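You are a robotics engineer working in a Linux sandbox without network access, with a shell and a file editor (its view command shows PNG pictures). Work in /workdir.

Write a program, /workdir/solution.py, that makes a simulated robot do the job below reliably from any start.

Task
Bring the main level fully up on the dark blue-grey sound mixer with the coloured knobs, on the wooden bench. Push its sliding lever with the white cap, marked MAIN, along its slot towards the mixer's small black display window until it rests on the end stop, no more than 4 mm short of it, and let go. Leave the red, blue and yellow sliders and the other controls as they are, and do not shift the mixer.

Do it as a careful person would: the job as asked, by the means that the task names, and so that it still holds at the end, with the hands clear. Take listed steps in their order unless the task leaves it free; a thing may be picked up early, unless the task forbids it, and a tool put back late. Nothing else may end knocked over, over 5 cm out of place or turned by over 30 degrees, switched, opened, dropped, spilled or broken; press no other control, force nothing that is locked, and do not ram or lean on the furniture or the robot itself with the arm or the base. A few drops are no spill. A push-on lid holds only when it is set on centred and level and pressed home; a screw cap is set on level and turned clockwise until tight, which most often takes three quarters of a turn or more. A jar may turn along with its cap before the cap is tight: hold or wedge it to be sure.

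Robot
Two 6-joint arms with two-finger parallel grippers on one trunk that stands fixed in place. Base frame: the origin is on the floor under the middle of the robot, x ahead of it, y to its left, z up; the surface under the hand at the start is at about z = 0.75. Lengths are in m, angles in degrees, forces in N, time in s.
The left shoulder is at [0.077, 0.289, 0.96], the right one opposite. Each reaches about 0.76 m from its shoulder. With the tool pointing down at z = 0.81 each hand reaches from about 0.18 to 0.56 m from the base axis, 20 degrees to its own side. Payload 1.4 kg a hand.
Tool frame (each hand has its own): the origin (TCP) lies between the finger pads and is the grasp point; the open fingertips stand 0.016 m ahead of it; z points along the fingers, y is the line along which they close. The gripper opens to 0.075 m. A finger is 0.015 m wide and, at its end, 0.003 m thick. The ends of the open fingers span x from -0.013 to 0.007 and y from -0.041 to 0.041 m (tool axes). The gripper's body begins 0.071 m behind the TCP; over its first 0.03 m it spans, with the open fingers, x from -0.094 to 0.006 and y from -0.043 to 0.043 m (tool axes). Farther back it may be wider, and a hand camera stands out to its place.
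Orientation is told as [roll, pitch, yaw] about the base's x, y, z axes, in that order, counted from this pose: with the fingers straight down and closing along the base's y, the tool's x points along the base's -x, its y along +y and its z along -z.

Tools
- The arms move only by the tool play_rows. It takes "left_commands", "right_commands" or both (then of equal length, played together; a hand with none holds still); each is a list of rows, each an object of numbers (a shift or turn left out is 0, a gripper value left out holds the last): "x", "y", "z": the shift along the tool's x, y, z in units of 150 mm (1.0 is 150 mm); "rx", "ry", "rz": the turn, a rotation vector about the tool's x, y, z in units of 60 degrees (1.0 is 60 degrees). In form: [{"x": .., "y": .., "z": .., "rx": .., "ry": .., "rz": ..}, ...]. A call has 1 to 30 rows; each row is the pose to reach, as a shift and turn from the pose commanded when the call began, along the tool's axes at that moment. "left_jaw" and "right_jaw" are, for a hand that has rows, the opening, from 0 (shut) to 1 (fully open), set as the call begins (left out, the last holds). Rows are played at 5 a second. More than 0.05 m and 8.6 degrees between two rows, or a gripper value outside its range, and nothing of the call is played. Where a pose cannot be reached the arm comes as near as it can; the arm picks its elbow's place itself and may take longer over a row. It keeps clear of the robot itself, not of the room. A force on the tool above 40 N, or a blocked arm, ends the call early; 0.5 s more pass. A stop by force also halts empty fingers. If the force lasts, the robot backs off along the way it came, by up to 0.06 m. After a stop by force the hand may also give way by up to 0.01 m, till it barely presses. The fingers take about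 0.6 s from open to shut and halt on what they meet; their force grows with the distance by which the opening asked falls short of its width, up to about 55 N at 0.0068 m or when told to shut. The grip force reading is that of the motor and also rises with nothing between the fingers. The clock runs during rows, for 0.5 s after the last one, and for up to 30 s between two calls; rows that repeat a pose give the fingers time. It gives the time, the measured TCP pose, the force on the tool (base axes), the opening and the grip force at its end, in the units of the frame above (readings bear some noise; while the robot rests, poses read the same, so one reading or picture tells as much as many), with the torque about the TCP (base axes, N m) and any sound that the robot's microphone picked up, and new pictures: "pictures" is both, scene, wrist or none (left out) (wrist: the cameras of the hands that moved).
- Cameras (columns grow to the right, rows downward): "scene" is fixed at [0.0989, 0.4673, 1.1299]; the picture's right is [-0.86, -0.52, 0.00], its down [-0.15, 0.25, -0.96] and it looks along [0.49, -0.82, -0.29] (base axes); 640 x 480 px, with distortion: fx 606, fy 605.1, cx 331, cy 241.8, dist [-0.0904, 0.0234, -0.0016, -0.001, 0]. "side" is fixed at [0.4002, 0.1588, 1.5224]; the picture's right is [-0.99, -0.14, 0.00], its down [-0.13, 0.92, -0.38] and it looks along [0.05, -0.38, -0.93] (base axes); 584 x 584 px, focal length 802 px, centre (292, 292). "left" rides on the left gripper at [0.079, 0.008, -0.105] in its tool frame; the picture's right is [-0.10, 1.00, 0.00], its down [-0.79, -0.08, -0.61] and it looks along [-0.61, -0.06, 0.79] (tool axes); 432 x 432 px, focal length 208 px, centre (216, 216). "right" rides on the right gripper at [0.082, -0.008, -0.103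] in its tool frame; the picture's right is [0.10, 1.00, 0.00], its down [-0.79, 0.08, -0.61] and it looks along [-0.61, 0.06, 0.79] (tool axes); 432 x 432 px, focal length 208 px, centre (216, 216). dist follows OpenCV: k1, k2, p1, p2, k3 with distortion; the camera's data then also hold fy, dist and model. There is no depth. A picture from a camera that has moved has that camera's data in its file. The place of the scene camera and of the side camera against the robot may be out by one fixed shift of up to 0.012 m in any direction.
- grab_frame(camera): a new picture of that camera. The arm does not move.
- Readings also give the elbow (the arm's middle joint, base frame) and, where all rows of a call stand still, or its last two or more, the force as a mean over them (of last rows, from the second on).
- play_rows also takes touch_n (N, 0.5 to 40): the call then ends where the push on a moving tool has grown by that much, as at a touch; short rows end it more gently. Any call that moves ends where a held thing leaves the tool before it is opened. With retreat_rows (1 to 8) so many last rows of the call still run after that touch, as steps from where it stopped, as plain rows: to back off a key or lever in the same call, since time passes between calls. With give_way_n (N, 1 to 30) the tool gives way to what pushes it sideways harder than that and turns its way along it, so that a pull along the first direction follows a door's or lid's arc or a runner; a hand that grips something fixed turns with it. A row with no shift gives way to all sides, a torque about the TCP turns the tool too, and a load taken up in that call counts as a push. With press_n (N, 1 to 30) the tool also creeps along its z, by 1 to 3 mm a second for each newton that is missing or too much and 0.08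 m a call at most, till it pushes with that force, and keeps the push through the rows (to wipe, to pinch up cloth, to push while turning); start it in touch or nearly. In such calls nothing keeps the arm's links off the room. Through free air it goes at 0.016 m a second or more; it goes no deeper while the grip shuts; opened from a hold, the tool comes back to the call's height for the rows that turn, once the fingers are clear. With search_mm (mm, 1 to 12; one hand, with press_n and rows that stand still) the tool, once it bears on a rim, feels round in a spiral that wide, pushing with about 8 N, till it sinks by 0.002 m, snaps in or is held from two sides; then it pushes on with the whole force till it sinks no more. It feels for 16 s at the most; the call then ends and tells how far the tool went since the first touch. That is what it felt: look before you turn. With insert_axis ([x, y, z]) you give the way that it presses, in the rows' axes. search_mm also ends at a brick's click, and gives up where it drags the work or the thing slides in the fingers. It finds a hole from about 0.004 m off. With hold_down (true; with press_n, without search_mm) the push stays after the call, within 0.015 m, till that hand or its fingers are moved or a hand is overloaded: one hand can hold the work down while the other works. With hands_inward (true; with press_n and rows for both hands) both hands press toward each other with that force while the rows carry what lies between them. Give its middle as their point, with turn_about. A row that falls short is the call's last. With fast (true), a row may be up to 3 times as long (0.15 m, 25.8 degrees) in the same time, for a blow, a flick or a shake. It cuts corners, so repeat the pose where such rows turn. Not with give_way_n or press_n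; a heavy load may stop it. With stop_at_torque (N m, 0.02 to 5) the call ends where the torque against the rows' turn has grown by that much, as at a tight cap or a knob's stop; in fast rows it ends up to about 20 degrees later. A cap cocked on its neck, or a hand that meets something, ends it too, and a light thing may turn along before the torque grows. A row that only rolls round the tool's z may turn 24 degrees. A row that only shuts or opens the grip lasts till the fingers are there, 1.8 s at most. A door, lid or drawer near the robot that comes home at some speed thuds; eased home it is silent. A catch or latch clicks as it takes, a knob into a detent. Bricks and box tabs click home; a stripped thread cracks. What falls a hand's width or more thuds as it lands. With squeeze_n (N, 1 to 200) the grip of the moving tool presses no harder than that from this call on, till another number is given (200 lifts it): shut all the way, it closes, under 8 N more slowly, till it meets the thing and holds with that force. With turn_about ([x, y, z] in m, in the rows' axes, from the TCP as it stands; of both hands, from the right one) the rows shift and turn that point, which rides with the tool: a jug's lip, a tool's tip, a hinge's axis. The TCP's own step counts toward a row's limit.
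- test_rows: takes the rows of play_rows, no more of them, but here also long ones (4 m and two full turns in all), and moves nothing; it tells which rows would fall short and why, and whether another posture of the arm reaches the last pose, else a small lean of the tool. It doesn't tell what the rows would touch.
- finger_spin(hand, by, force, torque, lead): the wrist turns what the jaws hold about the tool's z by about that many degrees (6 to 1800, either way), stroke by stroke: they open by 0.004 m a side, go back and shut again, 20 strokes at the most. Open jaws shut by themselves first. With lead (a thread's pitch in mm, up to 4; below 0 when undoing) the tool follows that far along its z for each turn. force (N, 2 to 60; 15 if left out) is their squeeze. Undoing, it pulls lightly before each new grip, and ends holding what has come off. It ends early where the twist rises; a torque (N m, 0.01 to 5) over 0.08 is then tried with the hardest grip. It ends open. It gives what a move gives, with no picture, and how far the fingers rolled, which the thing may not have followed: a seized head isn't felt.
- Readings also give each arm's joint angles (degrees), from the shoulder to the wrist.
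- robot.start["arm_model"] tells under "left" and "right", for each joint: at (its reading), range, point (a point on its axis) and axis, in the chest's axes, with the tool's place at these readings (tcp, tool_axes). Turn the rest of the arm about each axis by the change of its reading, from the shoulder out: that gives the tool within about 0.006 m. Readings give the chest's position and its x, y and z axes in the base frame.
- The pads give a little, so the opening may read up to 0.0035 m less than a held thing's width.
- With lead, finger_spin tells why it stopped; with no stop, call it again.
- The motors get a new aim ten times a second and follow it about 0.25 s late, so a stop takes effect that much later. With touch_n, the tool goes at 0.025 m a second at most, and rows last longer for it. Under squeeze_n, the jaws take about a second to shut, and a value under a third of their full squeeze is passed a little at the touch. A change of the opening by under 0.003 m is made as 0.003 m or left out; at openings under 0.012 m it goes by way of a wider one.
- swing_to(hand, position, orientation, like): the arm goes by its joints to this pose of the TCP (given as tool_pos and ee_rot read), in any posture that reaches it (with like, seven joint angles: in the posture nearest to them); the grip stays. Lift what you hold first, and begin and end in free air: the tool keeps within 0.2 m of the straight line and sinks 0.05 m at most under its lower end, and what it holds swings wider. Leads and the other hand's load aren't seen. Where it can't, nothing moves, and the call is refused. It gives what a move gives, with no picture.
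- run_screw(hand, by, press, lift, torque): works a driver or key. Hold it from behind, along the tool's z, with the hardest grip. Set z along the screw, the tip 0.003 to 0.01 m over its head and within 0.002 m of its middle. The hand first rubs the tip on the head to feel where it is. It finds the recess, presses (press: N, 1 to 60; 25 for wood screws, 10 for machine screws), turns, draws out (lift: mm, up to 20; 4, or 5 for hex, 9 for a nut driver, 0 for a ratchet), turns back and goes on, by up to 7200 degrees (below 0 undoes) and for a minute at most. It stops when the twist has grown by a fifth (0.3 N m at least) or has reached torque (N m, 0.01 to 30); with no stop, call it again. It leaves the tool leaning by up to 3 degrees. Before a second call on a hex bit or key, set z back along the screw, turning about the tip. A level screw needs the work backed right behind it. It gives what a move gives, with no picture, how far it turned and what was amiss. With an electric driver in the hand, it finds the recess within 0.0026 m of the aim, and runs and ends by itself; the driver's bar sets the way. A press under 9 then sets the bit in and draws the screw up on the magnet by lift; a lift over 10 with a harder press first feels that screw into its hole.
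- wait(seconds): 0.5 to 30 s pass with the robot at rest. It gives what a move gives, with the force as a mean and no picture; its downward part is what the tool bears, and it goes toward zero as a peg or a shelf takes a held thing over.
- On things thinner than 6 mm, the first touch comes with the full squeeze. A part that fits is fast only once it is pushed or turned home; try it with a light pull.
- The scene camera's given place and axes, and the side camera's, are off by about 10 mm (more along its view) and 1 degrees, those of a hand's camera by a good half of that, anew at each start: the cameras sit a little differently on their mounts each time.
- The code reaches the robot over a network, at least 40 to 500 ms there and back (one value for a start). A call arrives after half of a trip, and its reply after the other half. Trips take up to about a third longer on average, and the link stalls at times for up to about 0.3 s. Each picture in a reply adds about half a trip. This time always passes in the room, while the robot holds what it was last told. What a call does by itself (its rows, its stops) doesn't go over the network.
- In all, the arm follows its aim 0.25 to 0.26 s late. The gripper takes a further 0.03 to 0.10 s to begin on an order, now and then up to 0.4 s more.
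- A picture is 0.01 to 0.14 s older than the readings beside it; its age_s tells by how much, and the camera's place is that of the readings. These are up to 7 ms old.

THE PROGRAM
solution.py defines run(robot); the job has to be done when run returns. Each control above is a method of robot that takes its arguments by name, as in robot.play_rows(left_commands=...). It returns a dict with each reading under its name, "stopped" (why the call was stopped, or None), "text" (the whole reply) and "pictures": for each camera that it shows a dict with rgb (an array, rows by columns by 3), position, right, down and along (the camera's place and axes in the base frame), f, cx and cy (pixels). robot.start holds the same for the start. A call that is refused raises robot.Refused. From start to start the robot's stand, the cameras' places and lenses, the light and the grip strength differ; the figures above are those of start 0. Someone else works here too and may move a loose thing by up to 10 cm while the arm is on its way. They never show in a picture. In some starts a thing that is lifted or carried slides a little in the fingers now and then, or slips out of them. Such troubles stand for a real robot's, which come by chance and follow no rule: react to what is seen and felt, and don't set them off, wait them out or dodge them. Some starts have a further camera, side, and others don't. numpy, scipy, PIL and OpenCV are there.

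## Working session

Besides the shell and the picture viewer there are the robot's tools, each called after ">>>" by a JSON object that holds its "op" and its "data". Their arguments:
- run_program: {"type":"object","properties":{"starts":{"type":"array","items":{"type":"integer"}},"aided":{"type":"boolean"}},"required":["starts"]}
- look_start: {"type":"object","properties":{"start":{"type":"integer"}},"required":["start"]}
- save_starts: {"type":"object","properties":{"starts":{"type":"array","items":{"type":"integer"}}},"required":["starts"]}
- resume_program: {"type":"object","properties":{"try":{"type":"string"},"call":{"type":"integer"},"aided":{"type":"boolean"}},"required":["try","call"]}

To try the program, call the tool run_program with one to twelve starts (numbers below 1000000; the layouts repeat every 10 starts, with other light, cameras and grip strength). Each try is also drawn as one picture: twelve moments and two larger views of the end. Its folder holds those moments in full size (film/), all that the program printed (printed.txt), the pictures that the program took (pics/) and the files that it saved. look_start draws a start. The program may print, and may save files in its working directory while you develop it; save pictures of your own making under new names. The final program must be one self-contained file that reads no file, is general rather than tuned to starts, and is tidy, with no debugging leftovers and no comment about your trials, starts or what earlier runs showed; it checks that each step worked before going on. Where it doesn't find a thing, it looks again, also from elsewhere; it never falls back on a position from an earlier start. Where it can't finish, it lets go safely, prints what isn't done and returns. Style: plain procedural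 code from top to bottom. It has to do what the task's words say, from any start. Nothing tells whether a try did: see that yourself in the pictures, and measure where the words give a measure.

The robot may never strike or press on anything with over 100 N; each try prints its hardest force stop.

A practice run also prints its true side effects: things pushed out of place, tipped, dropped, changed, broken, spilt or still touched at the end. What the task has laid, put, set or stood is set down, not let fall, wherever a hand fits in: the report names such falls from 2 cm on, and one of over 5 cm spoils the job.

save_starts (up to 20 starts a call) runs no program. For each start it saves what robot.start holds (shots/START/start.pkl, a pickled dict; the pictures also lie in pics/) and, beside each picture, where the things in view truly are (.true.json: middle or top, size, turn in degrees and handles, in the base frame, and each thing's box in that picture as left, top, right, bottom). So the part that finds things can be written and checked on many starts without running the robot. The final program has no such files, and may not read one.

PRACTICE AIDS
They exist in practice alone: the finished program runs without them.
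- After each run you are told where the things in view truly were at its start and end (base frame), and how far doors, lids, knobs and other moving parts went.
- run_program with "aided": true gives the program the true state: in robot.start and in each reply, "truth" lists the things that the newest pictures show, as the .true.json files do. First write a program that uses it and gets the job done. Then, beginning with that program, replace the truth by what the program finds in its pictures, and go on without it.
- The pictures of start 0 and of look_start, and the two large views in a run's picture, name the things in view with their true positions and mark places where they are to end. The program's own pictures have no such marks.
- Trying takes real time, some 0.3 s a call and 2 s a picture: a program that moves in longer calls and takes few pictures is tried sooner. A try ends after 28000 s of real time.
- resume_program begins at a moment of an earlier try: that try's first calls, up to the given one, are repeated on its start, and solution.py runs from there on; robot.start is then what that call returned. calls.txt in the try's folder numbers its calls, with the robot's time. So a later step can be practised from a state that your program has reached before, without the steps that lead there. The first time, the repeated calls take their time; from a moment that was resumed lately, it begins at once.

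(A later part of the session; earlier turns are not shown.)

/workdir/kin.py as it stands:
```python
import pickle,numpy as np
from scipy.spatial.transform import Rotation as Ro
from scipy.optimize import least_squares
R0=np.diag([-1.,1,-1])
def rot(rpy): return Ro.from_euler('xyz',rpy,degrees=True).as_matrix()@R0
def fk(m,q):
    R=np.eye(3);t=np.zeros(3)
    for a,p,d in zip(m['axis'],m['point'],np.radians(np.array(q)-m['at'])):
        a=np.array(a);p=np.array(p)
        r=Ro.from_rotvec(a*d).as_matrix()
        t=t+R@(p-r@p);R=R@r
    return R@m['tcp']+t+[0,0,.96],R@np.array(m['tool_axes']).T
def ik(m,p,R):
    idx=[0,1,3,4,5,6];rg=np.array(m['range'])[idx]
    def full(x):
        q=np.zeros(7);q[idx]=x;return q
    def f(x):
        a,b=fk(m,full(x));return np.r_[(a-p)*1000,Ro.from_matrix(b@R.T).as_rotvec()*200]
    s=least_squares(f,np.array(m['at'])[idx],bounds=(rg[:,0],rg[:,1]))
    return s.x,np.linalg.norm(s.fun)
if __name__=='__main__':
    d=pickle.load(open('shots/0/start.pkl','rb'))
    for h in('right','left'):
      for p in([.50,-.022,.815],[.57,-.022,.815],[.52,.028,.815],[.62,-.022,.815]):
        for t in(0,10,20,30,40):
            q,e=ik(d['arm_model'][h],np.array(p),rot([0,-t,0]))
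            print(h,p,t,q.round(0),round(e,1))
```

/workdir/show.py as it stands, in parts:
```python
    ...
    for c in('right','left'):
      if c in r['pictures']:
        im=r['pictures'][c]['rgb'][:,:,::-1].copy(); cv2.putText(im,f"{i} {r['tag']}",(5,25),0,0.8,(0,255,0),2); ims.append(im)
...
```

View /workdir/view/a.png

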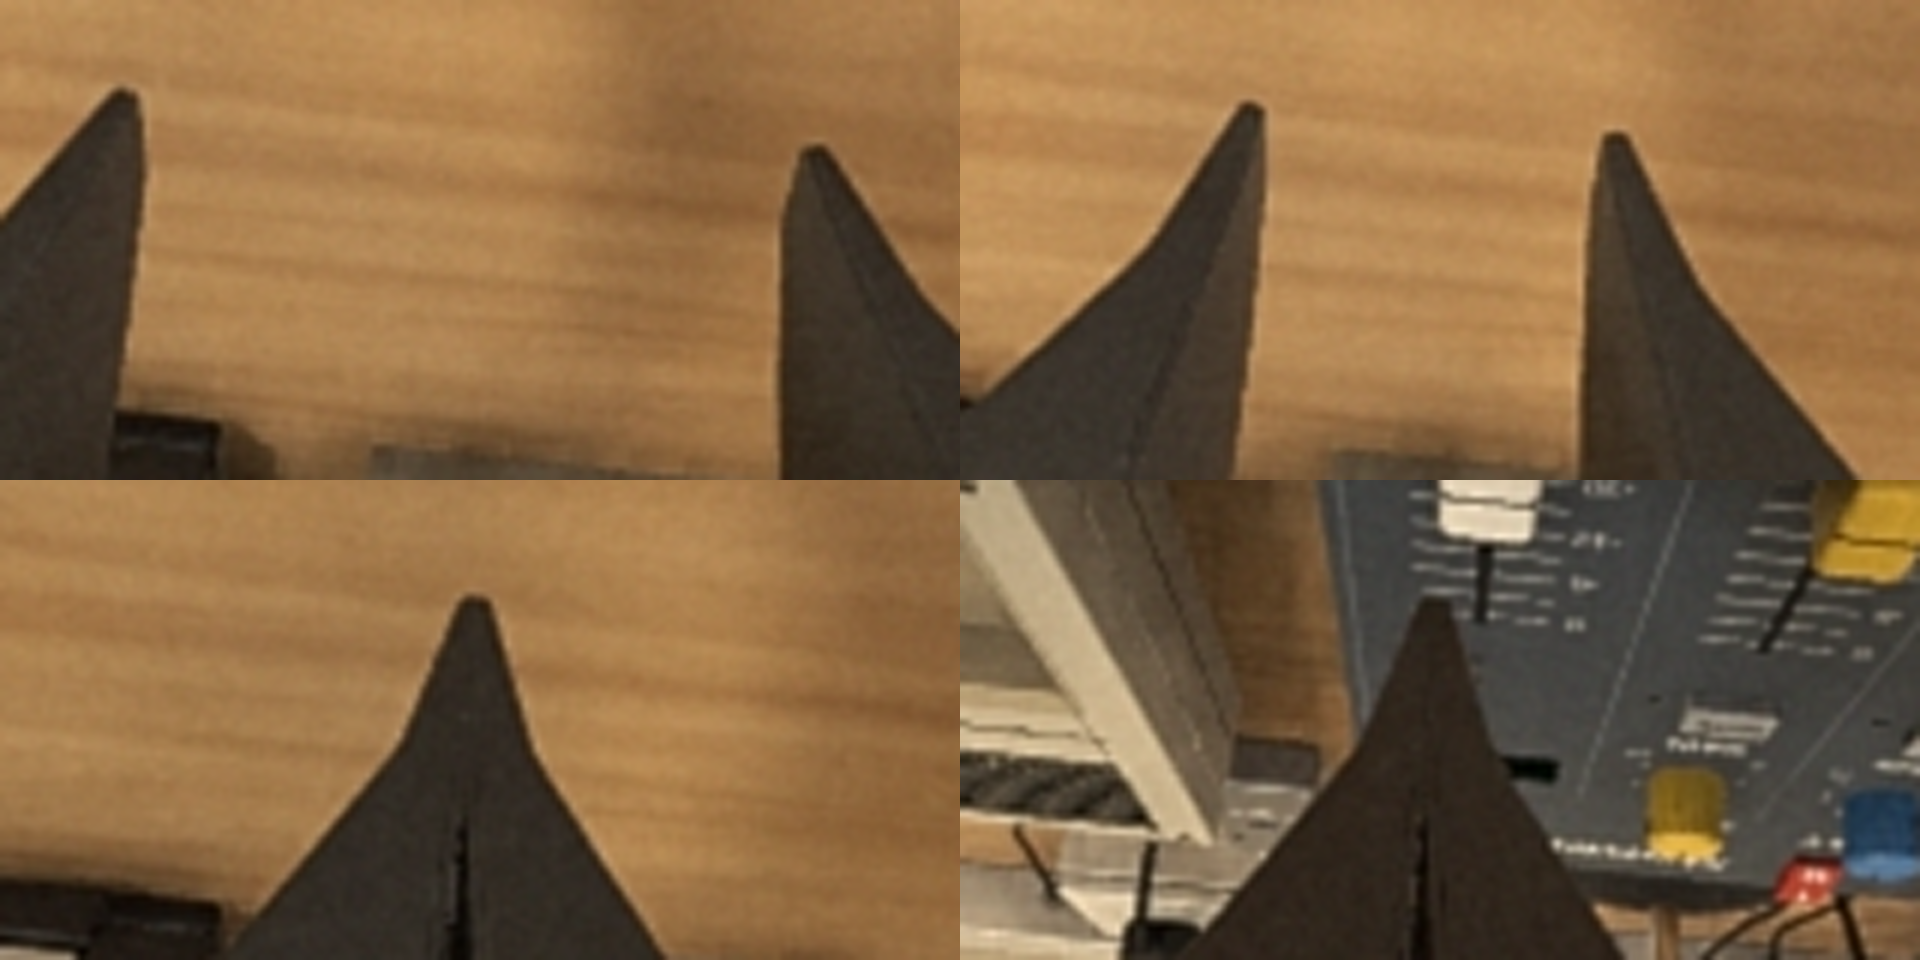

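View /workdir/view/b.png

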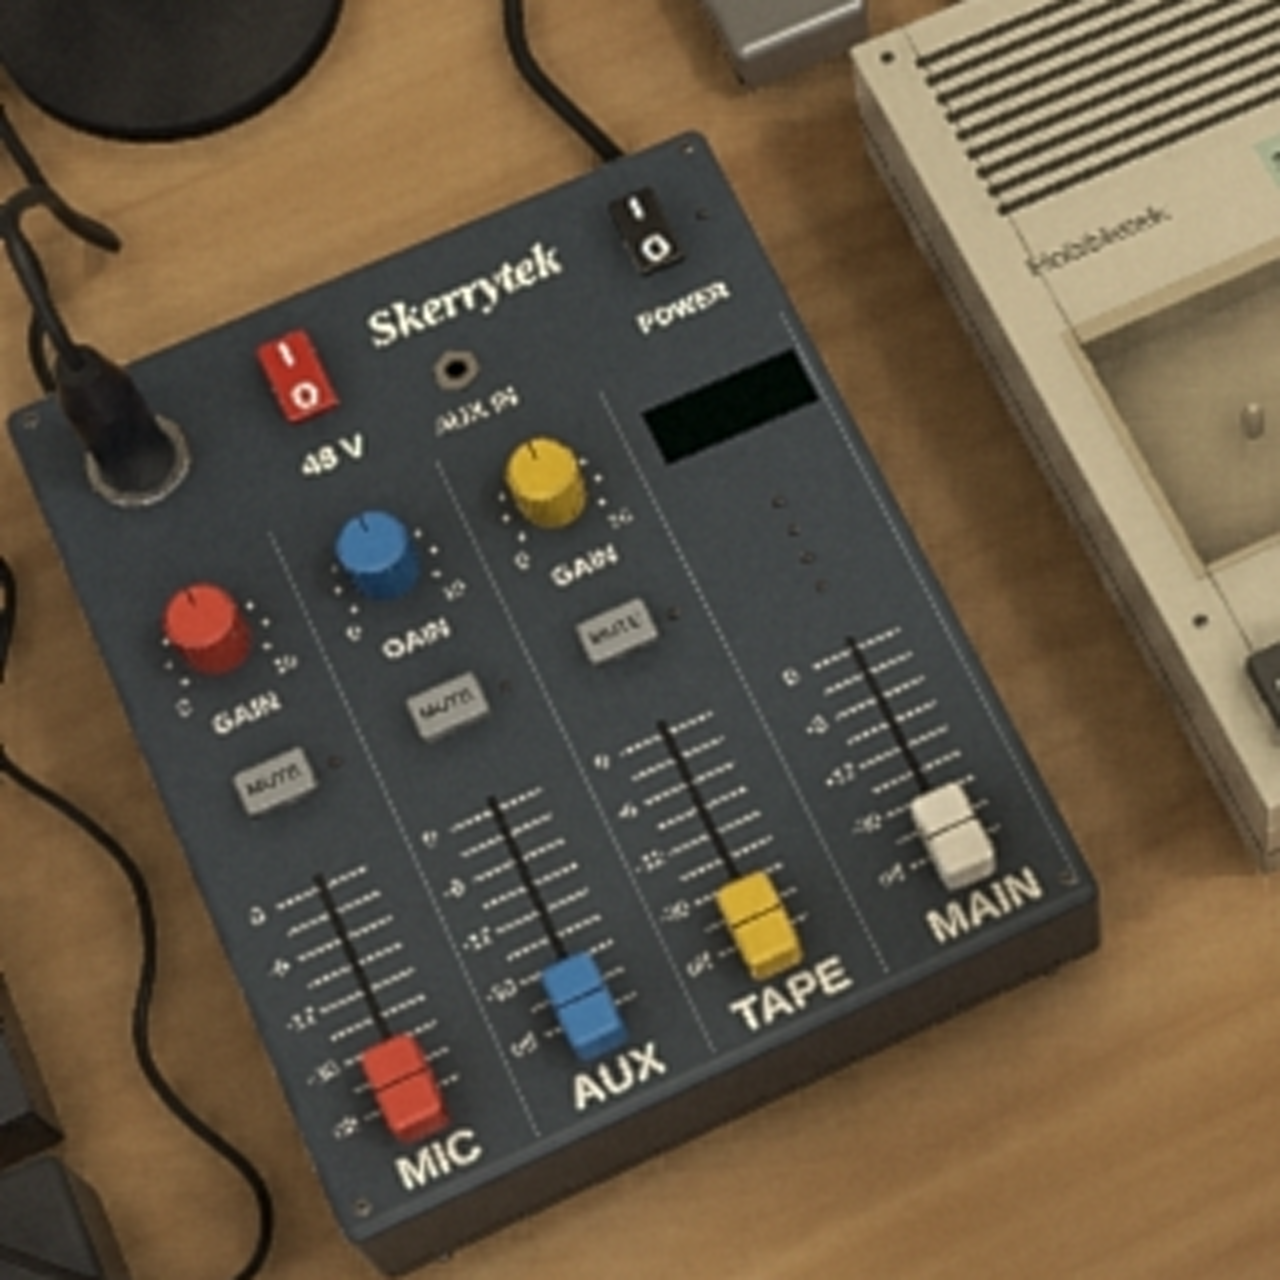

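```bash
cd /workdir; cat > vis0.py <<'E'
import numpy as np, cv2, pickle
from scipy.spatial.transform import Rotation as Ro
from scipy.optimize import least_squares
np.set_printoptions(precision=4,suppress=True,linewidth=200)
PTS={'yellow':[(0,.052,.007),(.134,.052,.008)],'blue':[(0,.098,.007),(.134,.098,.008)],'red':[(0,.144,.007),(.134,.144,.008)],'white':[(0,0,.007)]}
def blobs(rgb):
    im=cv2.GaussianBlur(rgb,(0,0),0.7).astype(np.float32)+4
    r,g,b=im[...,0],im[...,1],im[...,2]
    M={'red':(r>2.3*g)&(r>2.3*b)&(r>50),'blue':(b>1.7*r)&(b>1.1*g)&(b>40),'yellow':(g>2.6*b)&(g>0.65*r)&(r>g)&(r>50),'white':(b>0.62*r)&(b<1.05*r)&(g>100)}
    out={}
    for k,m in M.items():
        m=cv2.morphologyEx(m.astype(np.uint8),cv2.MORPH_CLOSE,np.ones((3,3)))
        m=cv2.morphologyEx(m,cv2.MORPH_OPEN,np.ones((3,3)))
        n,lab,st,c=cv2.connectedComponentsWithStats(m)
        out[k]=[(c[i]+.5,st[i,4]) for i in range(1,n) if 12<st[i,4]<4000]
    return out,M
def proj(P,R,t,pic):
    q=(np.asarray(P)-t)@R
    return q[...,:2]/q[...,2:]*pic['f']+[pic['cx'],pic['cy']]
def campose(pic):
    R=np.array([pic['right'],pic['down'],pic['along']]).T
    u,s,v=np.linalg.svd(R);return u@v,np.array(pic['position'])
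def fit(pic,R,t,gate=(30,12,4)):
    B,_=blobs(pic['rgb'])
    R0,t0=R,t
    for g in gate:
        P=[];U=[]
        for k in PTS:
            for p in PTS[k]:
                u=proj(p,R,t,pic)
                if not B[k]:continue
                d=[np.linalg.norm(b[0]-u) for b in B[k]]
                if min(d)<g and (k!='white' or g<20): P.append(p);U.append(B[k][np.argmin(d)][0])
        P=np.array(P);U=np.array(U)
        if len(P)<3: return R,t,None
        f=lambda x:np.r_[(proj(P,Ro.from_rotvec(x[:3]).as_matrix()@R0,t0+x[3:],pic)-U).ravel(),x[:3]/.1,x[3:]/.03]
        s=least_squares(f,np.zeros(6),loss='soft_l1')
        R=Ro.from_rotvec(s.x[:3]).as_matrix()@R0;t=t0+s.x[3:]
    return R,t,s.fun[:-6].reshape(-1,2)
def rectify(pic,R,t,z=0,res=0.00025,box=(-.04,.25,-.04,.185)):
    xs=np.arange(box[1],box[0],-res);ys=np.arange(box[3],box[2],-res)
    X,Y=np.meshgrid(xs,ys,indexing='ij')
    u=proj(np.dstack([X,Y,X*0+z]),R,t,pic).astype(np.float32)-.5
    return cv2.remap(pic['rgb'],u[...,0],u[...,1],cv2.INTER_CUBIC)
def grid(im,res=0.00025,box=(-.04,.25,-.04,.185)):
    im=im.copy();o=im.copy()
    for x in range(-40,250,10):
        v=int(round((box[1]-x/1000)/res));cv2.line(o,(0,v),(im.shape[1],v),(0,255,0));cv2.putText(im,str(x),(0,v),0,.45,(0,255,255));cv2.putText(o,str(x),(0,v),0,.45,(0,255,255))
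    for y in range(-40,190,10):
        v=int(round((box[3]-y/1000)/res));cv2.line(o,(v,0),(v,im.shape[0]),(0,255,0));cv2.putText(im,str(y),(v,12),0,.4,(0,255,255));cv2.putText(o,str(y),(v,12),0,.4,(0,255,255))
    return cv2.addWeighted(im,.75,o,.25,0)
if __name__=='__main__':
    L=pickle.load(open('runs/003_start2/log.pkl','rb'))
    o=np.array([.467,-.022,.795]);ims=[]
    for i,c in[(4,'side'),(5,'right'),(6,'right'),(22,'right')]:
        pic=L[i]['pictures'][c];R,t=campose(pic)
        R1,t1,res=fit(pic,R,t-o)
        print(i,(t1+o-t)*1000,Ro.from_matrix(R1@R.T).as_rotvec(degrees=True),res)
        ims.append(grid(rectify(pic,R1,t1)[:,:,::-1]))
    cv2.imwrite('view/a.png',np.hstack(ims[:2]));cv2.imwrite('view/b.png',np.hstack(ims[2:]))
E
python3 vis0.py
```

```text
4 [-6.9691  1.0872 10.2948] [ 0.3302 -0.6092  0.2626] [[-0.0033 -0.1418]
 [-0.0485 -0.0742]
 [ 0.0146 -0.09  ]
 [ 0.1607  0.1264]
 [-0.0122  0.2093]
 [-0.0951 -0.1141]
 [-0.0115  0.0855]]
5 [ 1.3842  6.4207 -3.2451] [-2.2497  0.132  -2.559 ] [[ 0.0455  0.1464]
 [ 0.1013  0.3218]
 [-0.132   0.2753]
 [-0.2044 -0.0635]
 [ 0.0728 -0.1605]
 [ 0.0601 -0.2416]
 [ 0.0448 -0.2681]]
6 [ 0.4754  7.3924 -4.293 ] [-2.399  -0.0962 -2.3598] [[-0.1395  0.0879]
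 [-0.2282  0.0341]
 [-0.3816  0.2031]
 [-0.341  -0.0547]
 [ 0.5297 -0.347 ]
 [-0.1578  0.0283]
 [ 0.4512  0.0326]]
22 [-12.3782  -5.3363  -2.1939] [-2.9949 -0.3969 -2.2804] [[ 0.1526  0.0671]
 [-0.0462  0.0622]
 [-0.0372 -0.0981]
 [-0.1082  0.0452]
 [-0.0714  0.0013]
 [ 0.0981 -0.1   ]]
```

View /workdir/view/a.png

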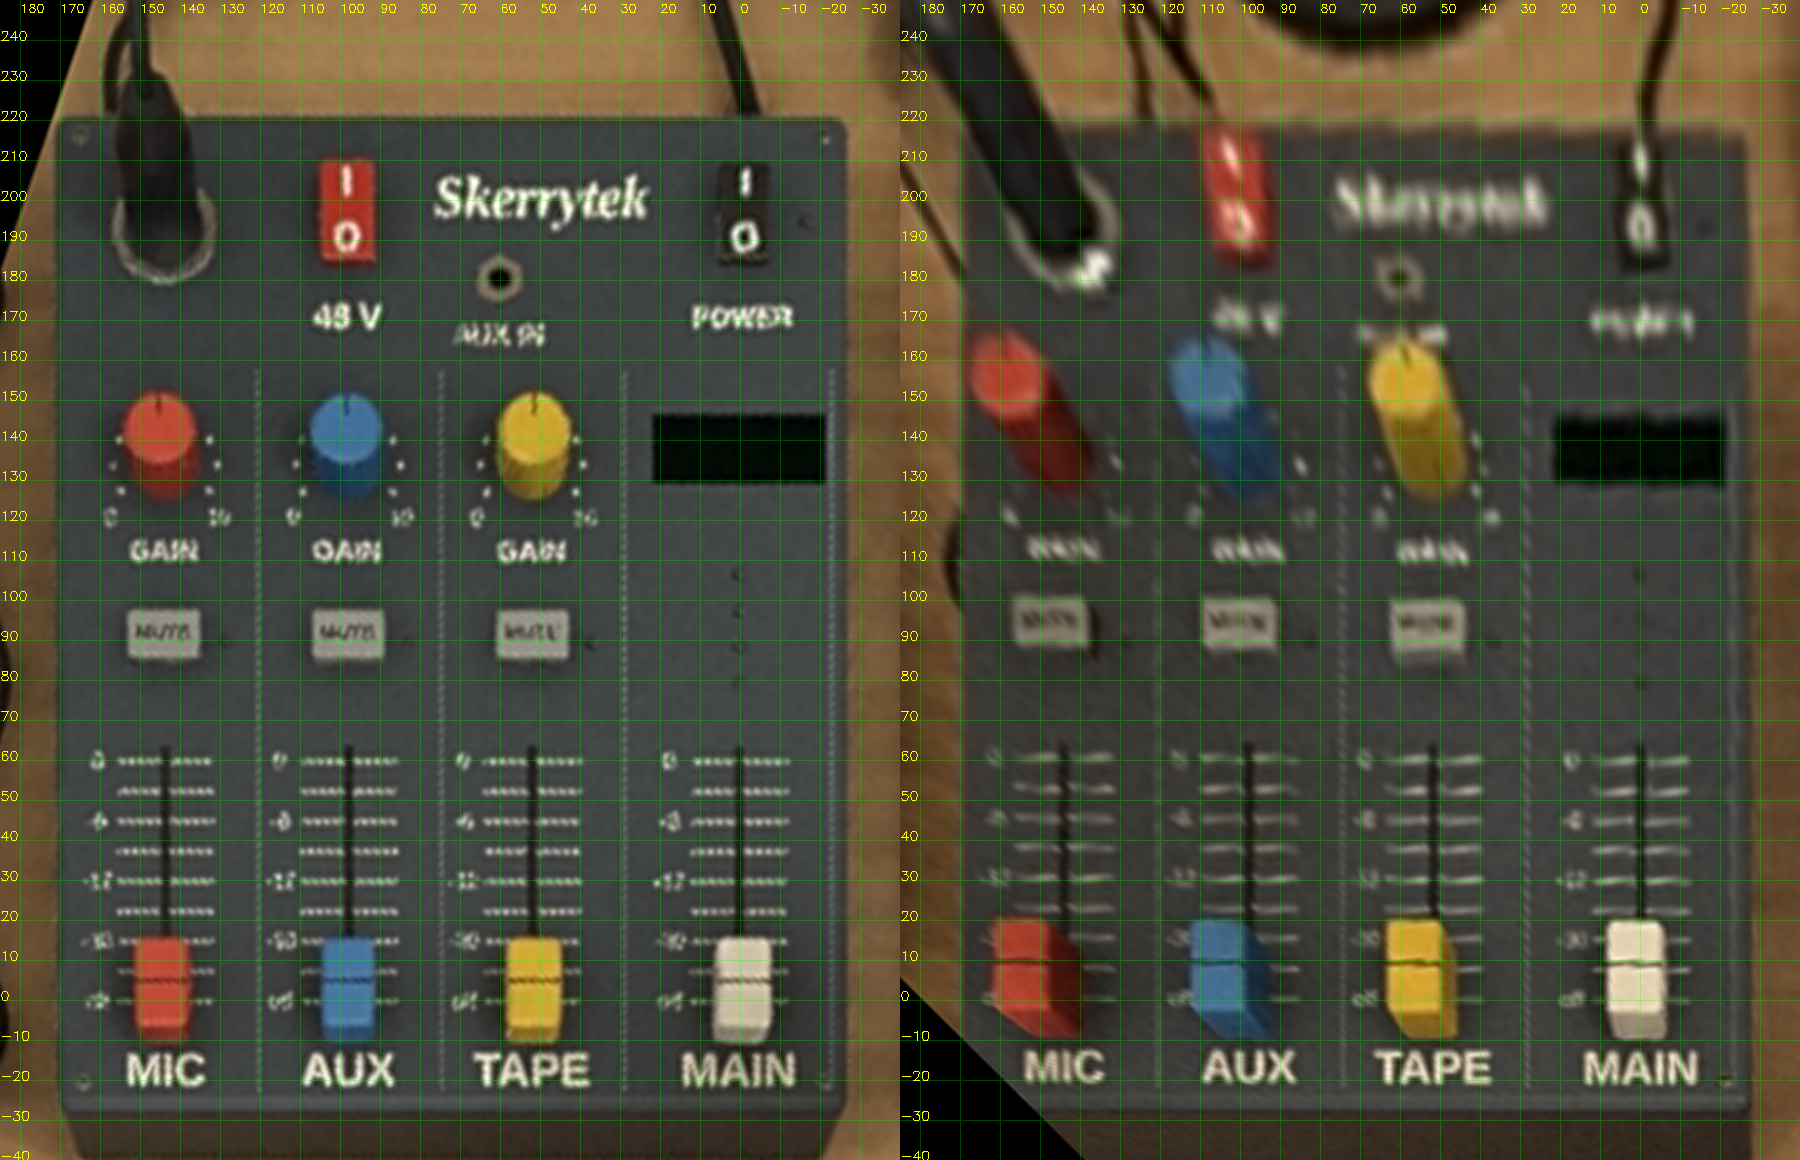

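```bash
cd /workdir; python3 -c "
import pickle,cv2,numpy as np
from kin import rot
ims=[]
for s,h in[(2,'right'),(7,'right'),(1,'left'),(15,'right'),(14,'left'),(13,'left')]:
    d=pickle.load(open(f'shots/{s}/start.pkl','rb'));c=d['pictures']['scene']
    R=rot(d[h+'_ee_rot']);p=np.array(d[h+'_tool_pos'])
    sg=-1 if h=='right' else 1
    X,Z=np.meshgrid(np.arange(-.1,.04,.00025),np.arange(-.09,.04,.00025))
    P=p+np.dstack([X,X*0+sg*.039,Z])@R.T
    q=(P-c['position'])@np.array([c['right'],c['down'],c['along']]).T
    K=np.array([[c['f'],0,c['cx']],[0,c.get('fy',c['f']),c['cy']],[0,0,1]])
    u=cv2.projectPoints(q.reshape(-1,3),np.zeros(3),np.zeros(3),K,np.array(c.get('dist',[0.]*5),float))[0].reshape(*X.shape,2).astype(np.float32)
    im=cv2.remap(c['rgb'],u[...,0],u[...,1],cv2.INTER_CUBIC)[:,:,::-1]
    im=(255*(im/255)**.6).astype(np.uint8).copy();o=im.copy()
    for k in range(0,560,40): cv2.line(o,(k,0),(k,600),(0,255,0));cv2.line(o,(0,k),(600,k),(0,255,0))
    ims.append(cv2.addWeighted(im,.85,o,.15,0))
cv2.imwrite('view/a.png',np.vstack([np.hstack(ims[:3]),np.hstack(ims[3:])]))
"
```

```text
(no output)
```

View /workdir/view/a.png

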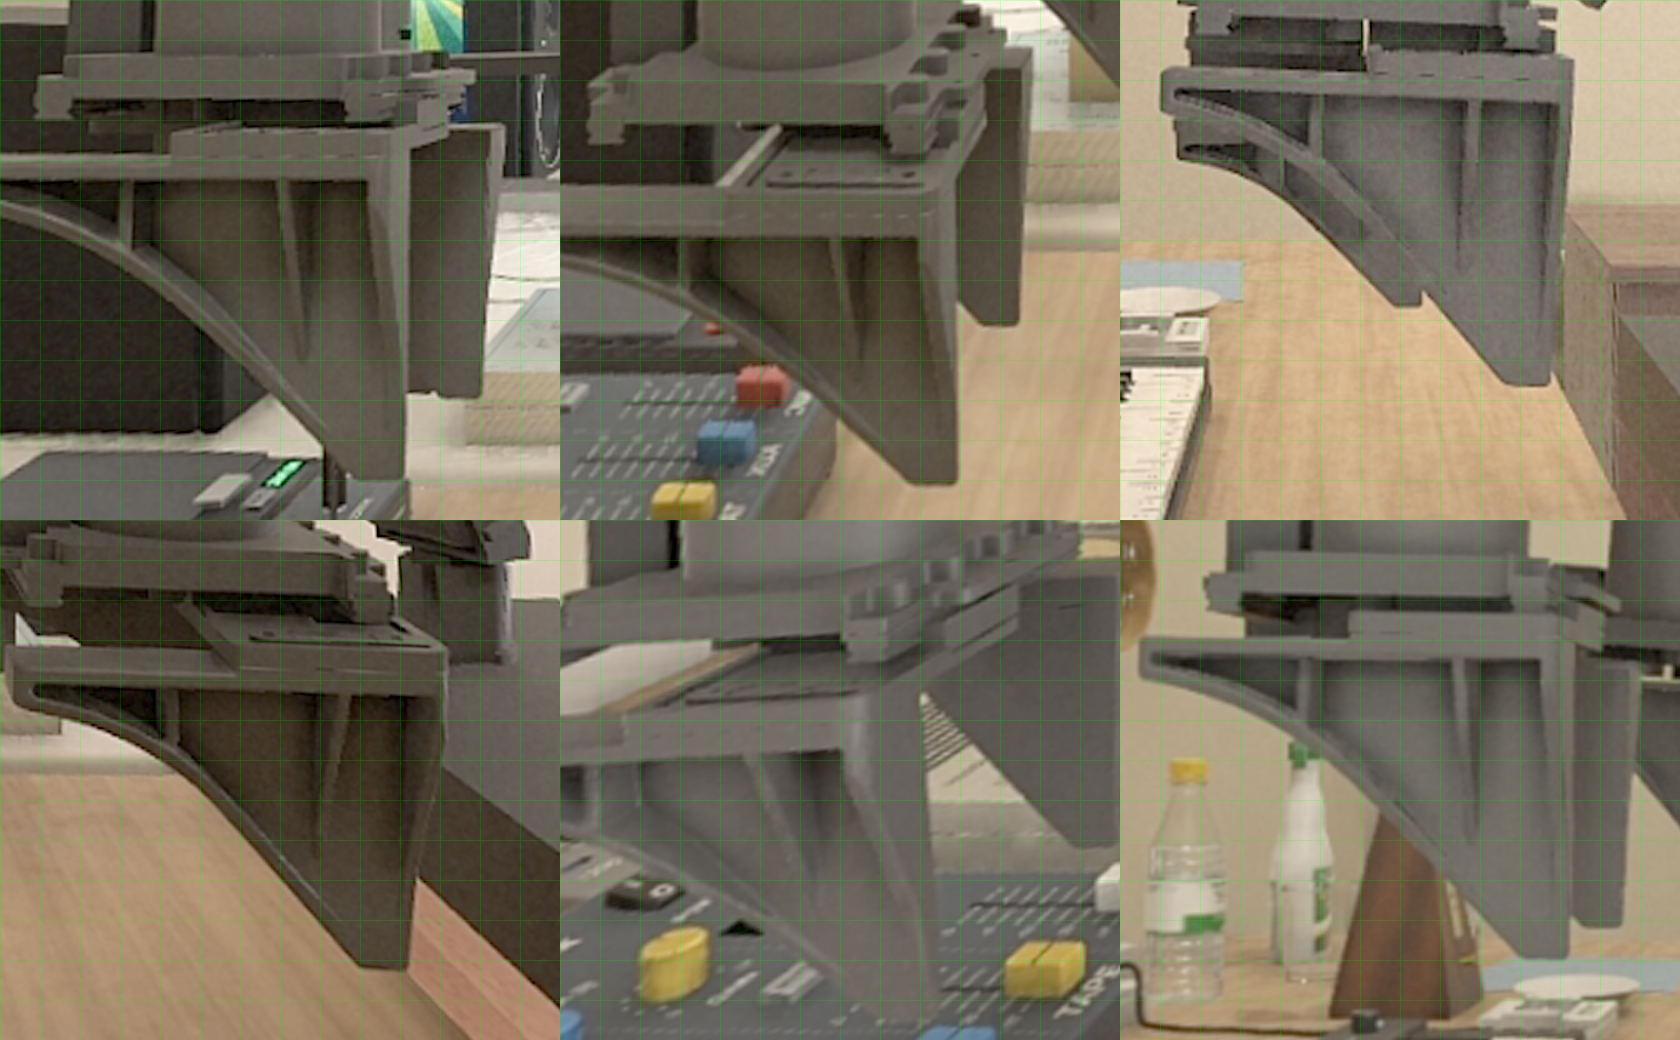

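```bash
cd /workdir; cat > an1.py <<'E'
from vis0 import *
from kin import rot
np.set_printoptions(precision=1)
for d,o in(('003_start2',[.467,-.022,.795]),('003_start6',[.517,-.022,.795])):
    L=pickle.load(open(f'runs/{d}/log.pkl','rb'));o=np.array(o)
    tipc=np.array([(208.7-216)/208.1,(194.5-216)/208.1,1])*.141 if '2' in d else np.array([0,-.0146,.125])
    dR=np.eye(3);dt=np.zeros(3)
    for i in range(5,22):
        if 'right' not in L[i]['pictures']:continue
        pic=L[i]['pictures']['right'];R,t=campose(pic)
        R1,t1,res=fit(pic,dR@R,t-o+dt)
        dR=R1@R.T;dt=t1-t+o
        tip=t1+R1@tipc; rd=np.array(L[i]['right_tool_pos'])+rot(L[i]['right_ee_rot'])@[.005,0,.016]-o
        print(i,L[i]['tag'],'tip',tip*1000,'true-read',(tip-rd)*1000,Ro.from_matrix(dR).as_rotvec(degrees=True),len(res),np.abs(res).max().round(2))
E
python3 an1.py
```

```text
5 survey tip [-12.2 -35.9 155.4] true-read [ 1.6 -7.6 -3.4] [-2.2  0.1 -2.6] 7 0.32
6 a tip [ 37.2  34.5 111.4] true-read [ 1.2 -6.2 -3.9] [-2.5 -0.1 -2.4] 7 0.54
7 b tip [55.  18.1 64.2] true-read [-0.1 -3.8 -4.5] [-2.   0.1 -2.4] 6 0.46
8 c tip [71.4 -3.2 48.6] true-read [-0.2 -2.6 -4.7] [-2.1  0.5 -2.4] 5 0.5
10 g tip [-43.4  -2.9  54.3] true-read [ 2.2 -6.1 -3.3] [-2.1 -0.7 -2.1] 7 0.49
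11 g tip [-37.2  -7.5  38.9] true-read [ 2.6 -5.8 -2.9] [-2.2 -0.5 -2.1] 7 0.73
12 g tip [-26.   -6.5  34.6] true-read [ 2.9 -5.6 -3.5] [-2.1 -0.6 -2. ] 7 2.49
13 g tip [-13.8  -5.7  35.1] true-read [ 2.3 -5.2 -3.8] [-2.1 -0.5 -2. ] 7 1.41
14 g tip [-9.6 -3.8 35.2] true-read [ 1.7 -4.6 -3.3] [-2.4 -0.7 -2.1] 7 0.58
15 g tip [-3.6 -4.2 35.3] true-read [ 1.7 -4.7 -3.5] [-2.4 -0.6 -2.2] 7 1.34
16 g tip [ 3.4 -4.2 36.2] true-read [ 0.3 -4.4 -2.2] [-2.7 -0.5 -2.1] 7 2.68
17 g tip [23.2 -3.4 35.4] true-read [-0.1 -3.7 -3.1] [-2.3 -0.2 -2.3] 4 0.45
18 g tip [44.6 -2.9 34.8] true-read [ 0.2 -2.9 -3.7] [-2.1 -0.  -2.4] 6 0.68
19 g tip [63.5 -3.1 35.5] true-read [-0.5 -3.1 -3.8] [-1.5  0.6 -2.2] 4 1.02
20 g tip [ 49.5 -12.2  24.9] true-read [-2.9 -8.3  0.5] [-3.   1.2 -2.3] 3 0.1
21 g tip [34.  -4.8 25.1] true-read [ 1.5 -5.1 -4.8] [-2.2 -0.1 -2.4] 6 0.48
5 survey tip [-56.  -39.9 152.2] true-read [  8.5 -11.1  -9.1] [0.1 1.6 1.3] 7 1.2
6 a tip [ 21.2  16.1 105.9] true-read [  3.3 -13.3 -10.8] [-1.2  2.9  1.2] 7 0.69
7 b tip [46.   1.  55.1] true-read [ 7.4 -9.1 -7.2] [-0.   1.9  1.5] 6 2.43
8 c tip [ 61.2 -20.5  55.8] true-read [ 2.7 -9.4 -6.5] [-0.3 -0.4  0.9] 4 1.07
10 g tip [-51.3 -17.6  56.6] true-read [10.  -9.7 -7.7] [0.  1.7 1.9] 6 1.17
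11 g tip [-42.  -21.9  40.1] true-read [12.1 -9.8 -8.5] [0.3 1.9 2.2] 6 2.95
12 g tip [-30.4 -20.8  35.7] true-read [12.6 -8.9 -9. ] [0.4 1.8 2.1] 6 2.92
13 g tip [-22.3 -18.4  38.9] true-read [ 8.9 -8.4 -6.5] [-0.4  1.3  1.6] 6 1.65
14 g tip [-12.6 -18.1  36.6] true-read [13.  -8.3 -9.6] [0.7 1.4 2.3] 7 3.54
15 g tip [-13.2 -18.4  41.4] true-read [ 7.1 -8.8 -4.8] [-0.4  1.7  1.6] 6 1.42
16 g tip [-17.7 -18.6  54.2] true-read [-7.4 -8.9  8. ] [-4.7  1.3  0.7] 5 2.15
17 g tip [ 17.  -19.   41.8] true-read [ 7.7 -9.2 -5. ] [-0.3  1.9  1.8] 4 0.22
18 g tip [ 33.3 -19.5  49. ] true-read [ 3.8 -9.4  0.3] [-1.6  2.3  1.5] 6 2.37
19 g tip [ 55.7 -18.9  45.3] true-read [ 5.9 -9.2 -1.8] [-0.5  2.9  1.6] 5 1.12
20 g tip [ 42.2 -26.7  27.7] true-read [  5.1 -12.5  -2.7] [-0.5  2.9  1.2] 5 1.81
21 g tip [ 24.8 -23.8  33.5] true-read [  6.3 -11.   -3. ] [-1.2  1.8  1.5] 6 1.44
```

```bash
cd /workdir; cat > vis1.py <<'E'
import numpy as np, cv2, pickle
from scipy.spatial.transform import Rotation
LANES = {"MAIN": 0.0, "TAPE": 0.052, "AUX": 0.098, "MIC": 0.144}
LABEL_WIDTHS = (0.028, 0.0286, 0.023, 0.020)
TRAVEL = 0.060
D=dict(cap=np.array([0.010,0.007,0.013]),cap0=0.001,knob=np.array([0.134,0.009,0.017]),mute=np.array([0.090,0.006,0.009,0.004]),
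       disp=np.array([0.129,0.1465,0.0217]),slot=np.array([-0.004,0.0635,0.001]),tick=0.012,lab=np.array([-0.0215,-0.0135]))
TEXEL=0.0002
PANEL=(-0.024,0.160,-0.0245,0.168)
FINE=3
def make_print():
    img=np.ones((round((PANEL[1]-PANEL[0])/TEXEL),round((PANEL[3]-PANEL[2])/TEXEL)),np.uint8)
    def area(x0,x1,y,half):
        return img[round((PANEL[1]-x1)/TEXEL):round((PANEL[1]-x0)/TEXEL),round((PANEL[3]-y-half)/TEXEL):round((PANEL[3]-y+half)/TEXEL)]
    def write(text,a,ink):
        s=np.zeros((120,400),np.uint8);cv2.putText(s,text,(20,90),cv2.FONT_HERSHEY_SIMPLEX,3,255,11)
        x,y,w,h=cv2.boundingRect(s)
        a[cv2.resize(s[y:y+h,x:x+w],a.shape[::-1])>127]=ink
    for (name,y),w in zip(LANES.items(),LABEL_WIDTHS):
        write(name,area(*D['lab'],y,w/2),2)
        for x in np.linspace(0,TRAVEL,9): area(x-.0004,x+.0004,y,D['tick'])[:]=3
        area(D['slot'][0],D['slot'][1],y,D['slot'][2])[:]=4
        if y: write('GAIN',area(.110,.115,y,.0085),2)
    for y in(-.023,.029,.075,.121): area(-.022,.158,y,.0002)[:]=3
    area(D['disp'][0],D['disp'][1],0,D['disp'][2])[:]=5
    return img
PRINT=make_print()
def project(P,R,t,pic):
    q=(np.asarray(P)-t)@R
    return q[...,:2]/q[...,2:]*pic['f']+[pic['cx'],pic['cy']]
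def solids(levels):
    box=np.array([[-1,-1],[-1,1],[1,1],[1,-1]]);a=np.linspace(0,2*np.pi,16,endpoint=False);disc=np.c_[np.cos(a),np.sin(a)]
    out=[]
    for i,(y,l) in enumerate(zip(LANES.values(),levels)):
        out.append((box*D['cap'][:2]+[l,y],D['cap0'],D['cap'][2],6+3*i))
        if y:
            out.append((disc*D['knob'][1]+[D['knob'][0],y],0,D['knob'][2],18+3*(i-1)))
            out.append((box*D['mute'][1:3]+[D['mute'][0],y],0,D['mute'][3],27))
    return out
NL=30
def draw(R,t,levels,pic):
    h,w=pic['rgb'].shape[:2]
    K=np.array([[pic['f']*FINE,0,pic['cx']*FINE-.5],[0,pic['f']*FINE,pic['cy']*FINE-.5],[0,0,1]])
    A=np.array([[0,-TEXEL,PANEL[1]-TEXEL/2-t[0]],[-TEXEL,0,PANEL[3]-TEXEL/2-t[1]],[0,0,-t[2]]])
    lab=cv2.warpPerspective(PRINT,K@R.T@A,(w*FINE,h*FINE),flags=cv2.INTER_NEAREST)
    def fill(P,c):
        if ((P-t)@R[:,2]).min()<0.01: return
        u=np.round((project(P,R,t,pic)*FINE-.5)*16).astype(np.int32)
        cv2.fillConvexPoly(lab,cv2.convexHull(u),int(c),cv2.LINE_8,4)
    for o,z0,z1,c in sorted(solids(levels),key=lambda s:-np.linalg.norm(s[0].mean(0)-t[:2])):
        lo=np.c_[o,np.full(len(o),z0)];hi=np.c_[o,np.full(len(o),z1)]
        fill(np.r_[lo,hi],c)
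        if len(o)==4:
            k=[0,1] if t[0]<o[:,0].mean() else [2,3]
            fill(np.r_[lo[k],hi[k]],c+1)
        fill(hi,c+2)
        if 6<=c<18:
            fill((hi-hi.mean(0))*[.03,1,1]+hi.mean(0),4)
    return lab
HEIGHT=np.zeros(NL,np.float32);HEIGHT[6:18]=np.tile([.007,.007,.013],4);HEIGHT[18:27]=np.tile([.009,.009,.017],3);HEIGHT[27:]=.003
def shrink(a): return cv2.resize(a,None,fx=1/FINE,fy=1/FINE,interpolation=cv2.INTER_AREA)
def refine(pic,R,t,levels,free,sig=(3,3,2,2,1.2,1.2,.8,.8,.8),dbg=False):
    img=np.sqrt(pic['rgb'].astype(np.float32)/255)if 0 else pic['rgb'].astype(np.float32)/255
    levels=np.array(levels,float)
    for s in sig:
        lab=draw(R,t,levels,pic)
        mid=lab[FINE//2::FINE,FINE//2::FINE]
        m=(cv2.erode((mid>0).astype(np.uint8),np.ones((3,3)))>0)&free
        if m.sum()<500: return R,t,levels,0
        mf=m.astype(np.float32)
        n1=cv2.GaussianBlur(mf,(0,0),s)+1e-6;n2=cv2.GaussianBlur(mf,(0,0),s+6)+1e-6
        def band(a):
            a=a*mf
            return (cv2.GaussianBlur(a,(0,0),s)/n1-cv2.GaussianBlur(a,(0,0),s+6)/n2)[m]
        cov=[cv2.GaussianBlur(shrink((lab==k).astype(np.uint8)*255).astype(np.float32)/255,(0,0),.5) for k in range(2,NL)]
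        B=np.stack([band(c) for c in cov],1);Y=np.stack([band(img[...,c]) for c in range(3)],1)
        pal=np.linalg.solve(B.T@B+1e-2*np.eye(NL-2),B.T@Y)
        e=Y-B@pal
        model=np.dstack(cov)@pal.astype(np.float32)
        gy,gx=np.gradient(model,axis=(0,1))
        v,u=np.mgrid[:m.shape[0],:m.shape[1]]
        x=(u+.5-pic['cx'])/pic['f'];y=(v+.5-pic['cy'])/pic['f']
        rz=R[2,0]*x+R[2,1]*y+R[2,2]
        iz=np.clip(rz/(cv2.dilate(HEIGHT[mid],np.ones((3,3)))-t[2]),0,100)
        o=np.zeros_like(x)
        flow=[(x*y,1+y*y),(-1-x*x,-x*y),(y,-x),(-iz,o),(o,-iz),(x*iz,y*iz)]
        a=R[0]
        for i in range(4):
            on=cv2.dilate(((mid>=6+3*i)&(mid<9+3*i)).astype(np.uint8),np.ones((5,5)))*iz
            flow.append((on*(a[0]-x*a[2]),on*(a[1]-y*a[2])))
        J=np.stack([np.stack([band((-(gx[...,c]*fu+gy[...,c]*fv)*pic['f']).astype(np.float32)) for c in range(3)],1) for fu,fv in flow],2)
        en=np.linalg.norm(e,axis=1);w=1/(1+(en/(4*np.median(en)+1e-3))**2)
        Jw=(J*w[:,None,None]).reshape(-1,10);J=J.reshape(-1,10)
        H=Jw.T@J+np.diag([1]*3+[100]*7)*1.0
        d=np.linalg.solve(H,Jw.T@e.ravel())
        t=t+R@d[3:6];R=R@Rotation.from_rotvec(d[:3]).as_matrix();levels=levels+d[6:]
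        q=1-(e**2).sum()/(Y**2).sum()
        if dbg: print(s,q.round(3),np.degrees(d[:3]).round(2),(d[3:]*1000).round(2))
    if dbg:
        base=np.median(img[m&(mid==1)],0)
        refine.vis=np.hstack([img,(model+base)*mf[...,None],(.5+(img-model-base))*mf[...,None]]).clip(0,1)[...,::-1]*255
    return R,t,levels,q
def finger_free(apex):
    v,u=np.mgrid[:432,:432]
    d=v-apex[1]
    return ~((d>-3)&(np.abs(u-apex[0]+.1*d)<5+.5*np.maximum(d,0)+.3*np.maximum(d-20,0))|(d>90))
if __name__=='__main__':
    import vis0,time
    L=pickle.load(open('runs/003_start2/log.pkl','rb'))
    o=np.array([.467,-.022,.795]);ims=[]
    for i in(5,7,13,19):
        pic=L[i]['pictures']['right'];R,t=vis0.campose(pic)
        R1,t1,res=vis0.fit(pic,R,t-o)
        t0=time.time()
        R2,t2,lv,q=refine(pic,R1,t1,[0]*4,finger_free((208.7,194.5)),dbg=True)
        print(i,(t2-t1)*1000,lv*1000,q,time.time()-t0)
        ims.append(refine.vis[:250])
    cv2.imwrite('view/a.png',cv2.resize(np.vstack(ims),None,fx=1.5,fy=1.5,interpolation=cv2.INTER_CUBIC))
E
python3 vis1.py
```

```text
3 0.936 [-0.02 -0.27 -0.34] [ 1.8   0.92 -1.59 -0.08 -0.2  -0.72 -0.54]
3 0.956 [ 0.03 -0.1  -0.13] [ 0.75  0.47 -0.36  0.07  0.06 -0.19 -0.13]
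2 0.935 [-0.03 -0.02 -0.05] [ 0.26 -0.07 -0.15  0.04  0.07 -0.07  0.02]
2 0.938 [-0.   -0.03 -0.03] [ 0.24  0.03 -0.06  0.06  0.09 -0.01  0.07]
1.2 0.896 [-0.09  0.04  0.05] [-0.26 -0.54 -0.07 -0.07  0.03  0.01  0.08]
1.2 0.896 [-0.05  0.01  0.02] [-0.11 -0.27 -0.05 -0.03  0.03  0.02  0.06]
0.8 0.858 [-0.05  0.    0.02] [-0.08 -0.21 -0.12 -0.04 -0.01  0.03  0.07]
0.8 0.856 [-0.01  0.01  0.01] [-0.1  -0.07 -0.04 -0.02 -0.01  0.04  0.02]
0.8 0.856 [-0.    0.01  0.01] [-0.08 -0.04  0.01 -0.01 -0.    0.04  0.02]
5 [-2.2638  2.4013  0.9335] [-0.0841  0.0543 -0.8633 -0.3397] 0.855803077231957 5.642279148101807
3 0.696 [-0.05 -0.53 -0.63] [ 1.87  0.76 -1.94 -0.13 -0.3  -0.59 -0.23]
3 0.823 [-0.01 -0.09 -0.12] [ 0.26  0.16 -0.78 -0.13 -0.08 -0.2  -0.08]
2 0.809 [-0.06  0.07  0.06] [-0.26 -0.2  -0.17 -0.07  0.04  0.12  0.06]
2 0.818 [-0.02  0.01  0.03] [-0.09 -0.07 -0.08 -0.02  0.04  0.16  0.04]
1.2 0.762 [-0.05  0.01 -0.  ] [ 0.01 -0.12 -0.04  0.03  0.03  0.11 -0.08]
1.2 0.764 [-0.02  0.   -0.  ] [ 0.01 -0.06 -0.01  0.01  0.02  0.08 -0.04]
0.8 0.725 [-0.02 -0.   -0.01] [ 0.05 -0.06 -0.01  0.03  0.03  0.06 -0.07]
0.8 0.726 [-0.01 -0.   -0.01] [ 0.03 -0.03  0.    0.02  0.02  0.04 -0.07]
0.8 0.726 [-0.01 -0.   -0.  ] [ 0.02 -0.02  0.01  0.01  0.01  0.03 -0.04]
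7 [-2.7432  1.9206  1.3169] [-0.2433 -0.197  -0.1849 -0.5143] 0.7263451041335465 5.839289903640747
3 0.873 [ 0.1  -0.57 -0.43] [ 1.94  0.94 -2.59  0.59 -0.06 -0.95 -1.02]
3 0.925 [ 0.05 -0.22 -0.14] [ 0.69  0.39 -0.94  0.31  0.09 -0.34 -0.24]
2 0.9 [ 0.05 -0.06 -0.05] [ 0.15  0.21 -0.33  0.06  0.19 -0.   -0.06]
2 0.903 [ 0.02 -0.02 -0.04] [ 0.07  0.12 -0.13  0.07  0.18  0.   -0.03]
1.2 0.854 [0.02 0.09 0.01] [-0.28  0.01  0.11 -0.07  0.14  0.08 -0.08]
1.2 0.855 [0.02 0.02 0.01] [-0.07  0.03  0.01 -0.03  0.09  0.09 -0.02]
0.8 0.812 [0.02 0.06 0.03] [-0.17 -0.02  0.12 -0.16 -0.03  0.08 -0.02]
0.8 0.814 [0.01 0.01 0.02] [-0.04 -0.    0.03 -0.08 -0.01  0.09  0.01]
0.8 0.816 [ 0.01 -0.    0.01] [ 0.01  0.01 -0.02 -0.04 -0.01  0.08  0.  ]
13 [-2.9802  2.4367  2.7272] [ 0.6436  0.5785 -0.8653 -1.4562] 0.8158247858866764 5.511695384979248
3 0.517 [-0.21 -0.69 -0.68] [ 2.16 -0.06 -1.45 -0.13 -0.34  0.89  0.  ]
3 0.711 [-0.09 -0.16 -0.26] [ 0.67 -0.16 -0.56 -0.01 -0.01 -0.36  0.  ]
2 0.709 [-0.04  0.   -0.08] [ 0.19 -0.19 -0.08 -0.05  0.11 -0.32  0.  ]
2 0.751 [-0.05 -0.03 -0.04] [ 0.14 -0.14 -0.09 -0.02  0.07 -0.16  0.  ]
1.2 0.694 [-0.07 -0.02 -0.03] [ 0.12 -0.13 -0.06 -0.01  0.02 -0.06  0.  ]
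1.2 0.703 [-0.03 -0.02 -0.01] [ 0.08 -0.08 -0.02 -0.01  0.03 -0.04  0.  ]
0.8 0.666 [-0.03 -0.02 -0.01] [ 0.09 -0.06 -0.02  0.    0.03 -0.02  0.  ]
0.8 0.669 [-0.01 -0.01 -0.  ] [ 0.05 -0.04  0.   -0.    0.03 -0.01  0.  ]
0.8 0.672 [-0.01 -0.01 -0.  ] [ 0.04 -0.04  0.    0.    0.03 -0.01  0.  ]
19 [-2.5799  3.4193 -0.2423] [-0.2311 -0.0412 -0.0884  0.    ] 0.6721549589588929 4.625171184539795[ WARN:0@22.579] global loadsave.cpp:1063 imwrite_ Unsupported depth image for selected encoder is fallbacked to CV_8U.
```

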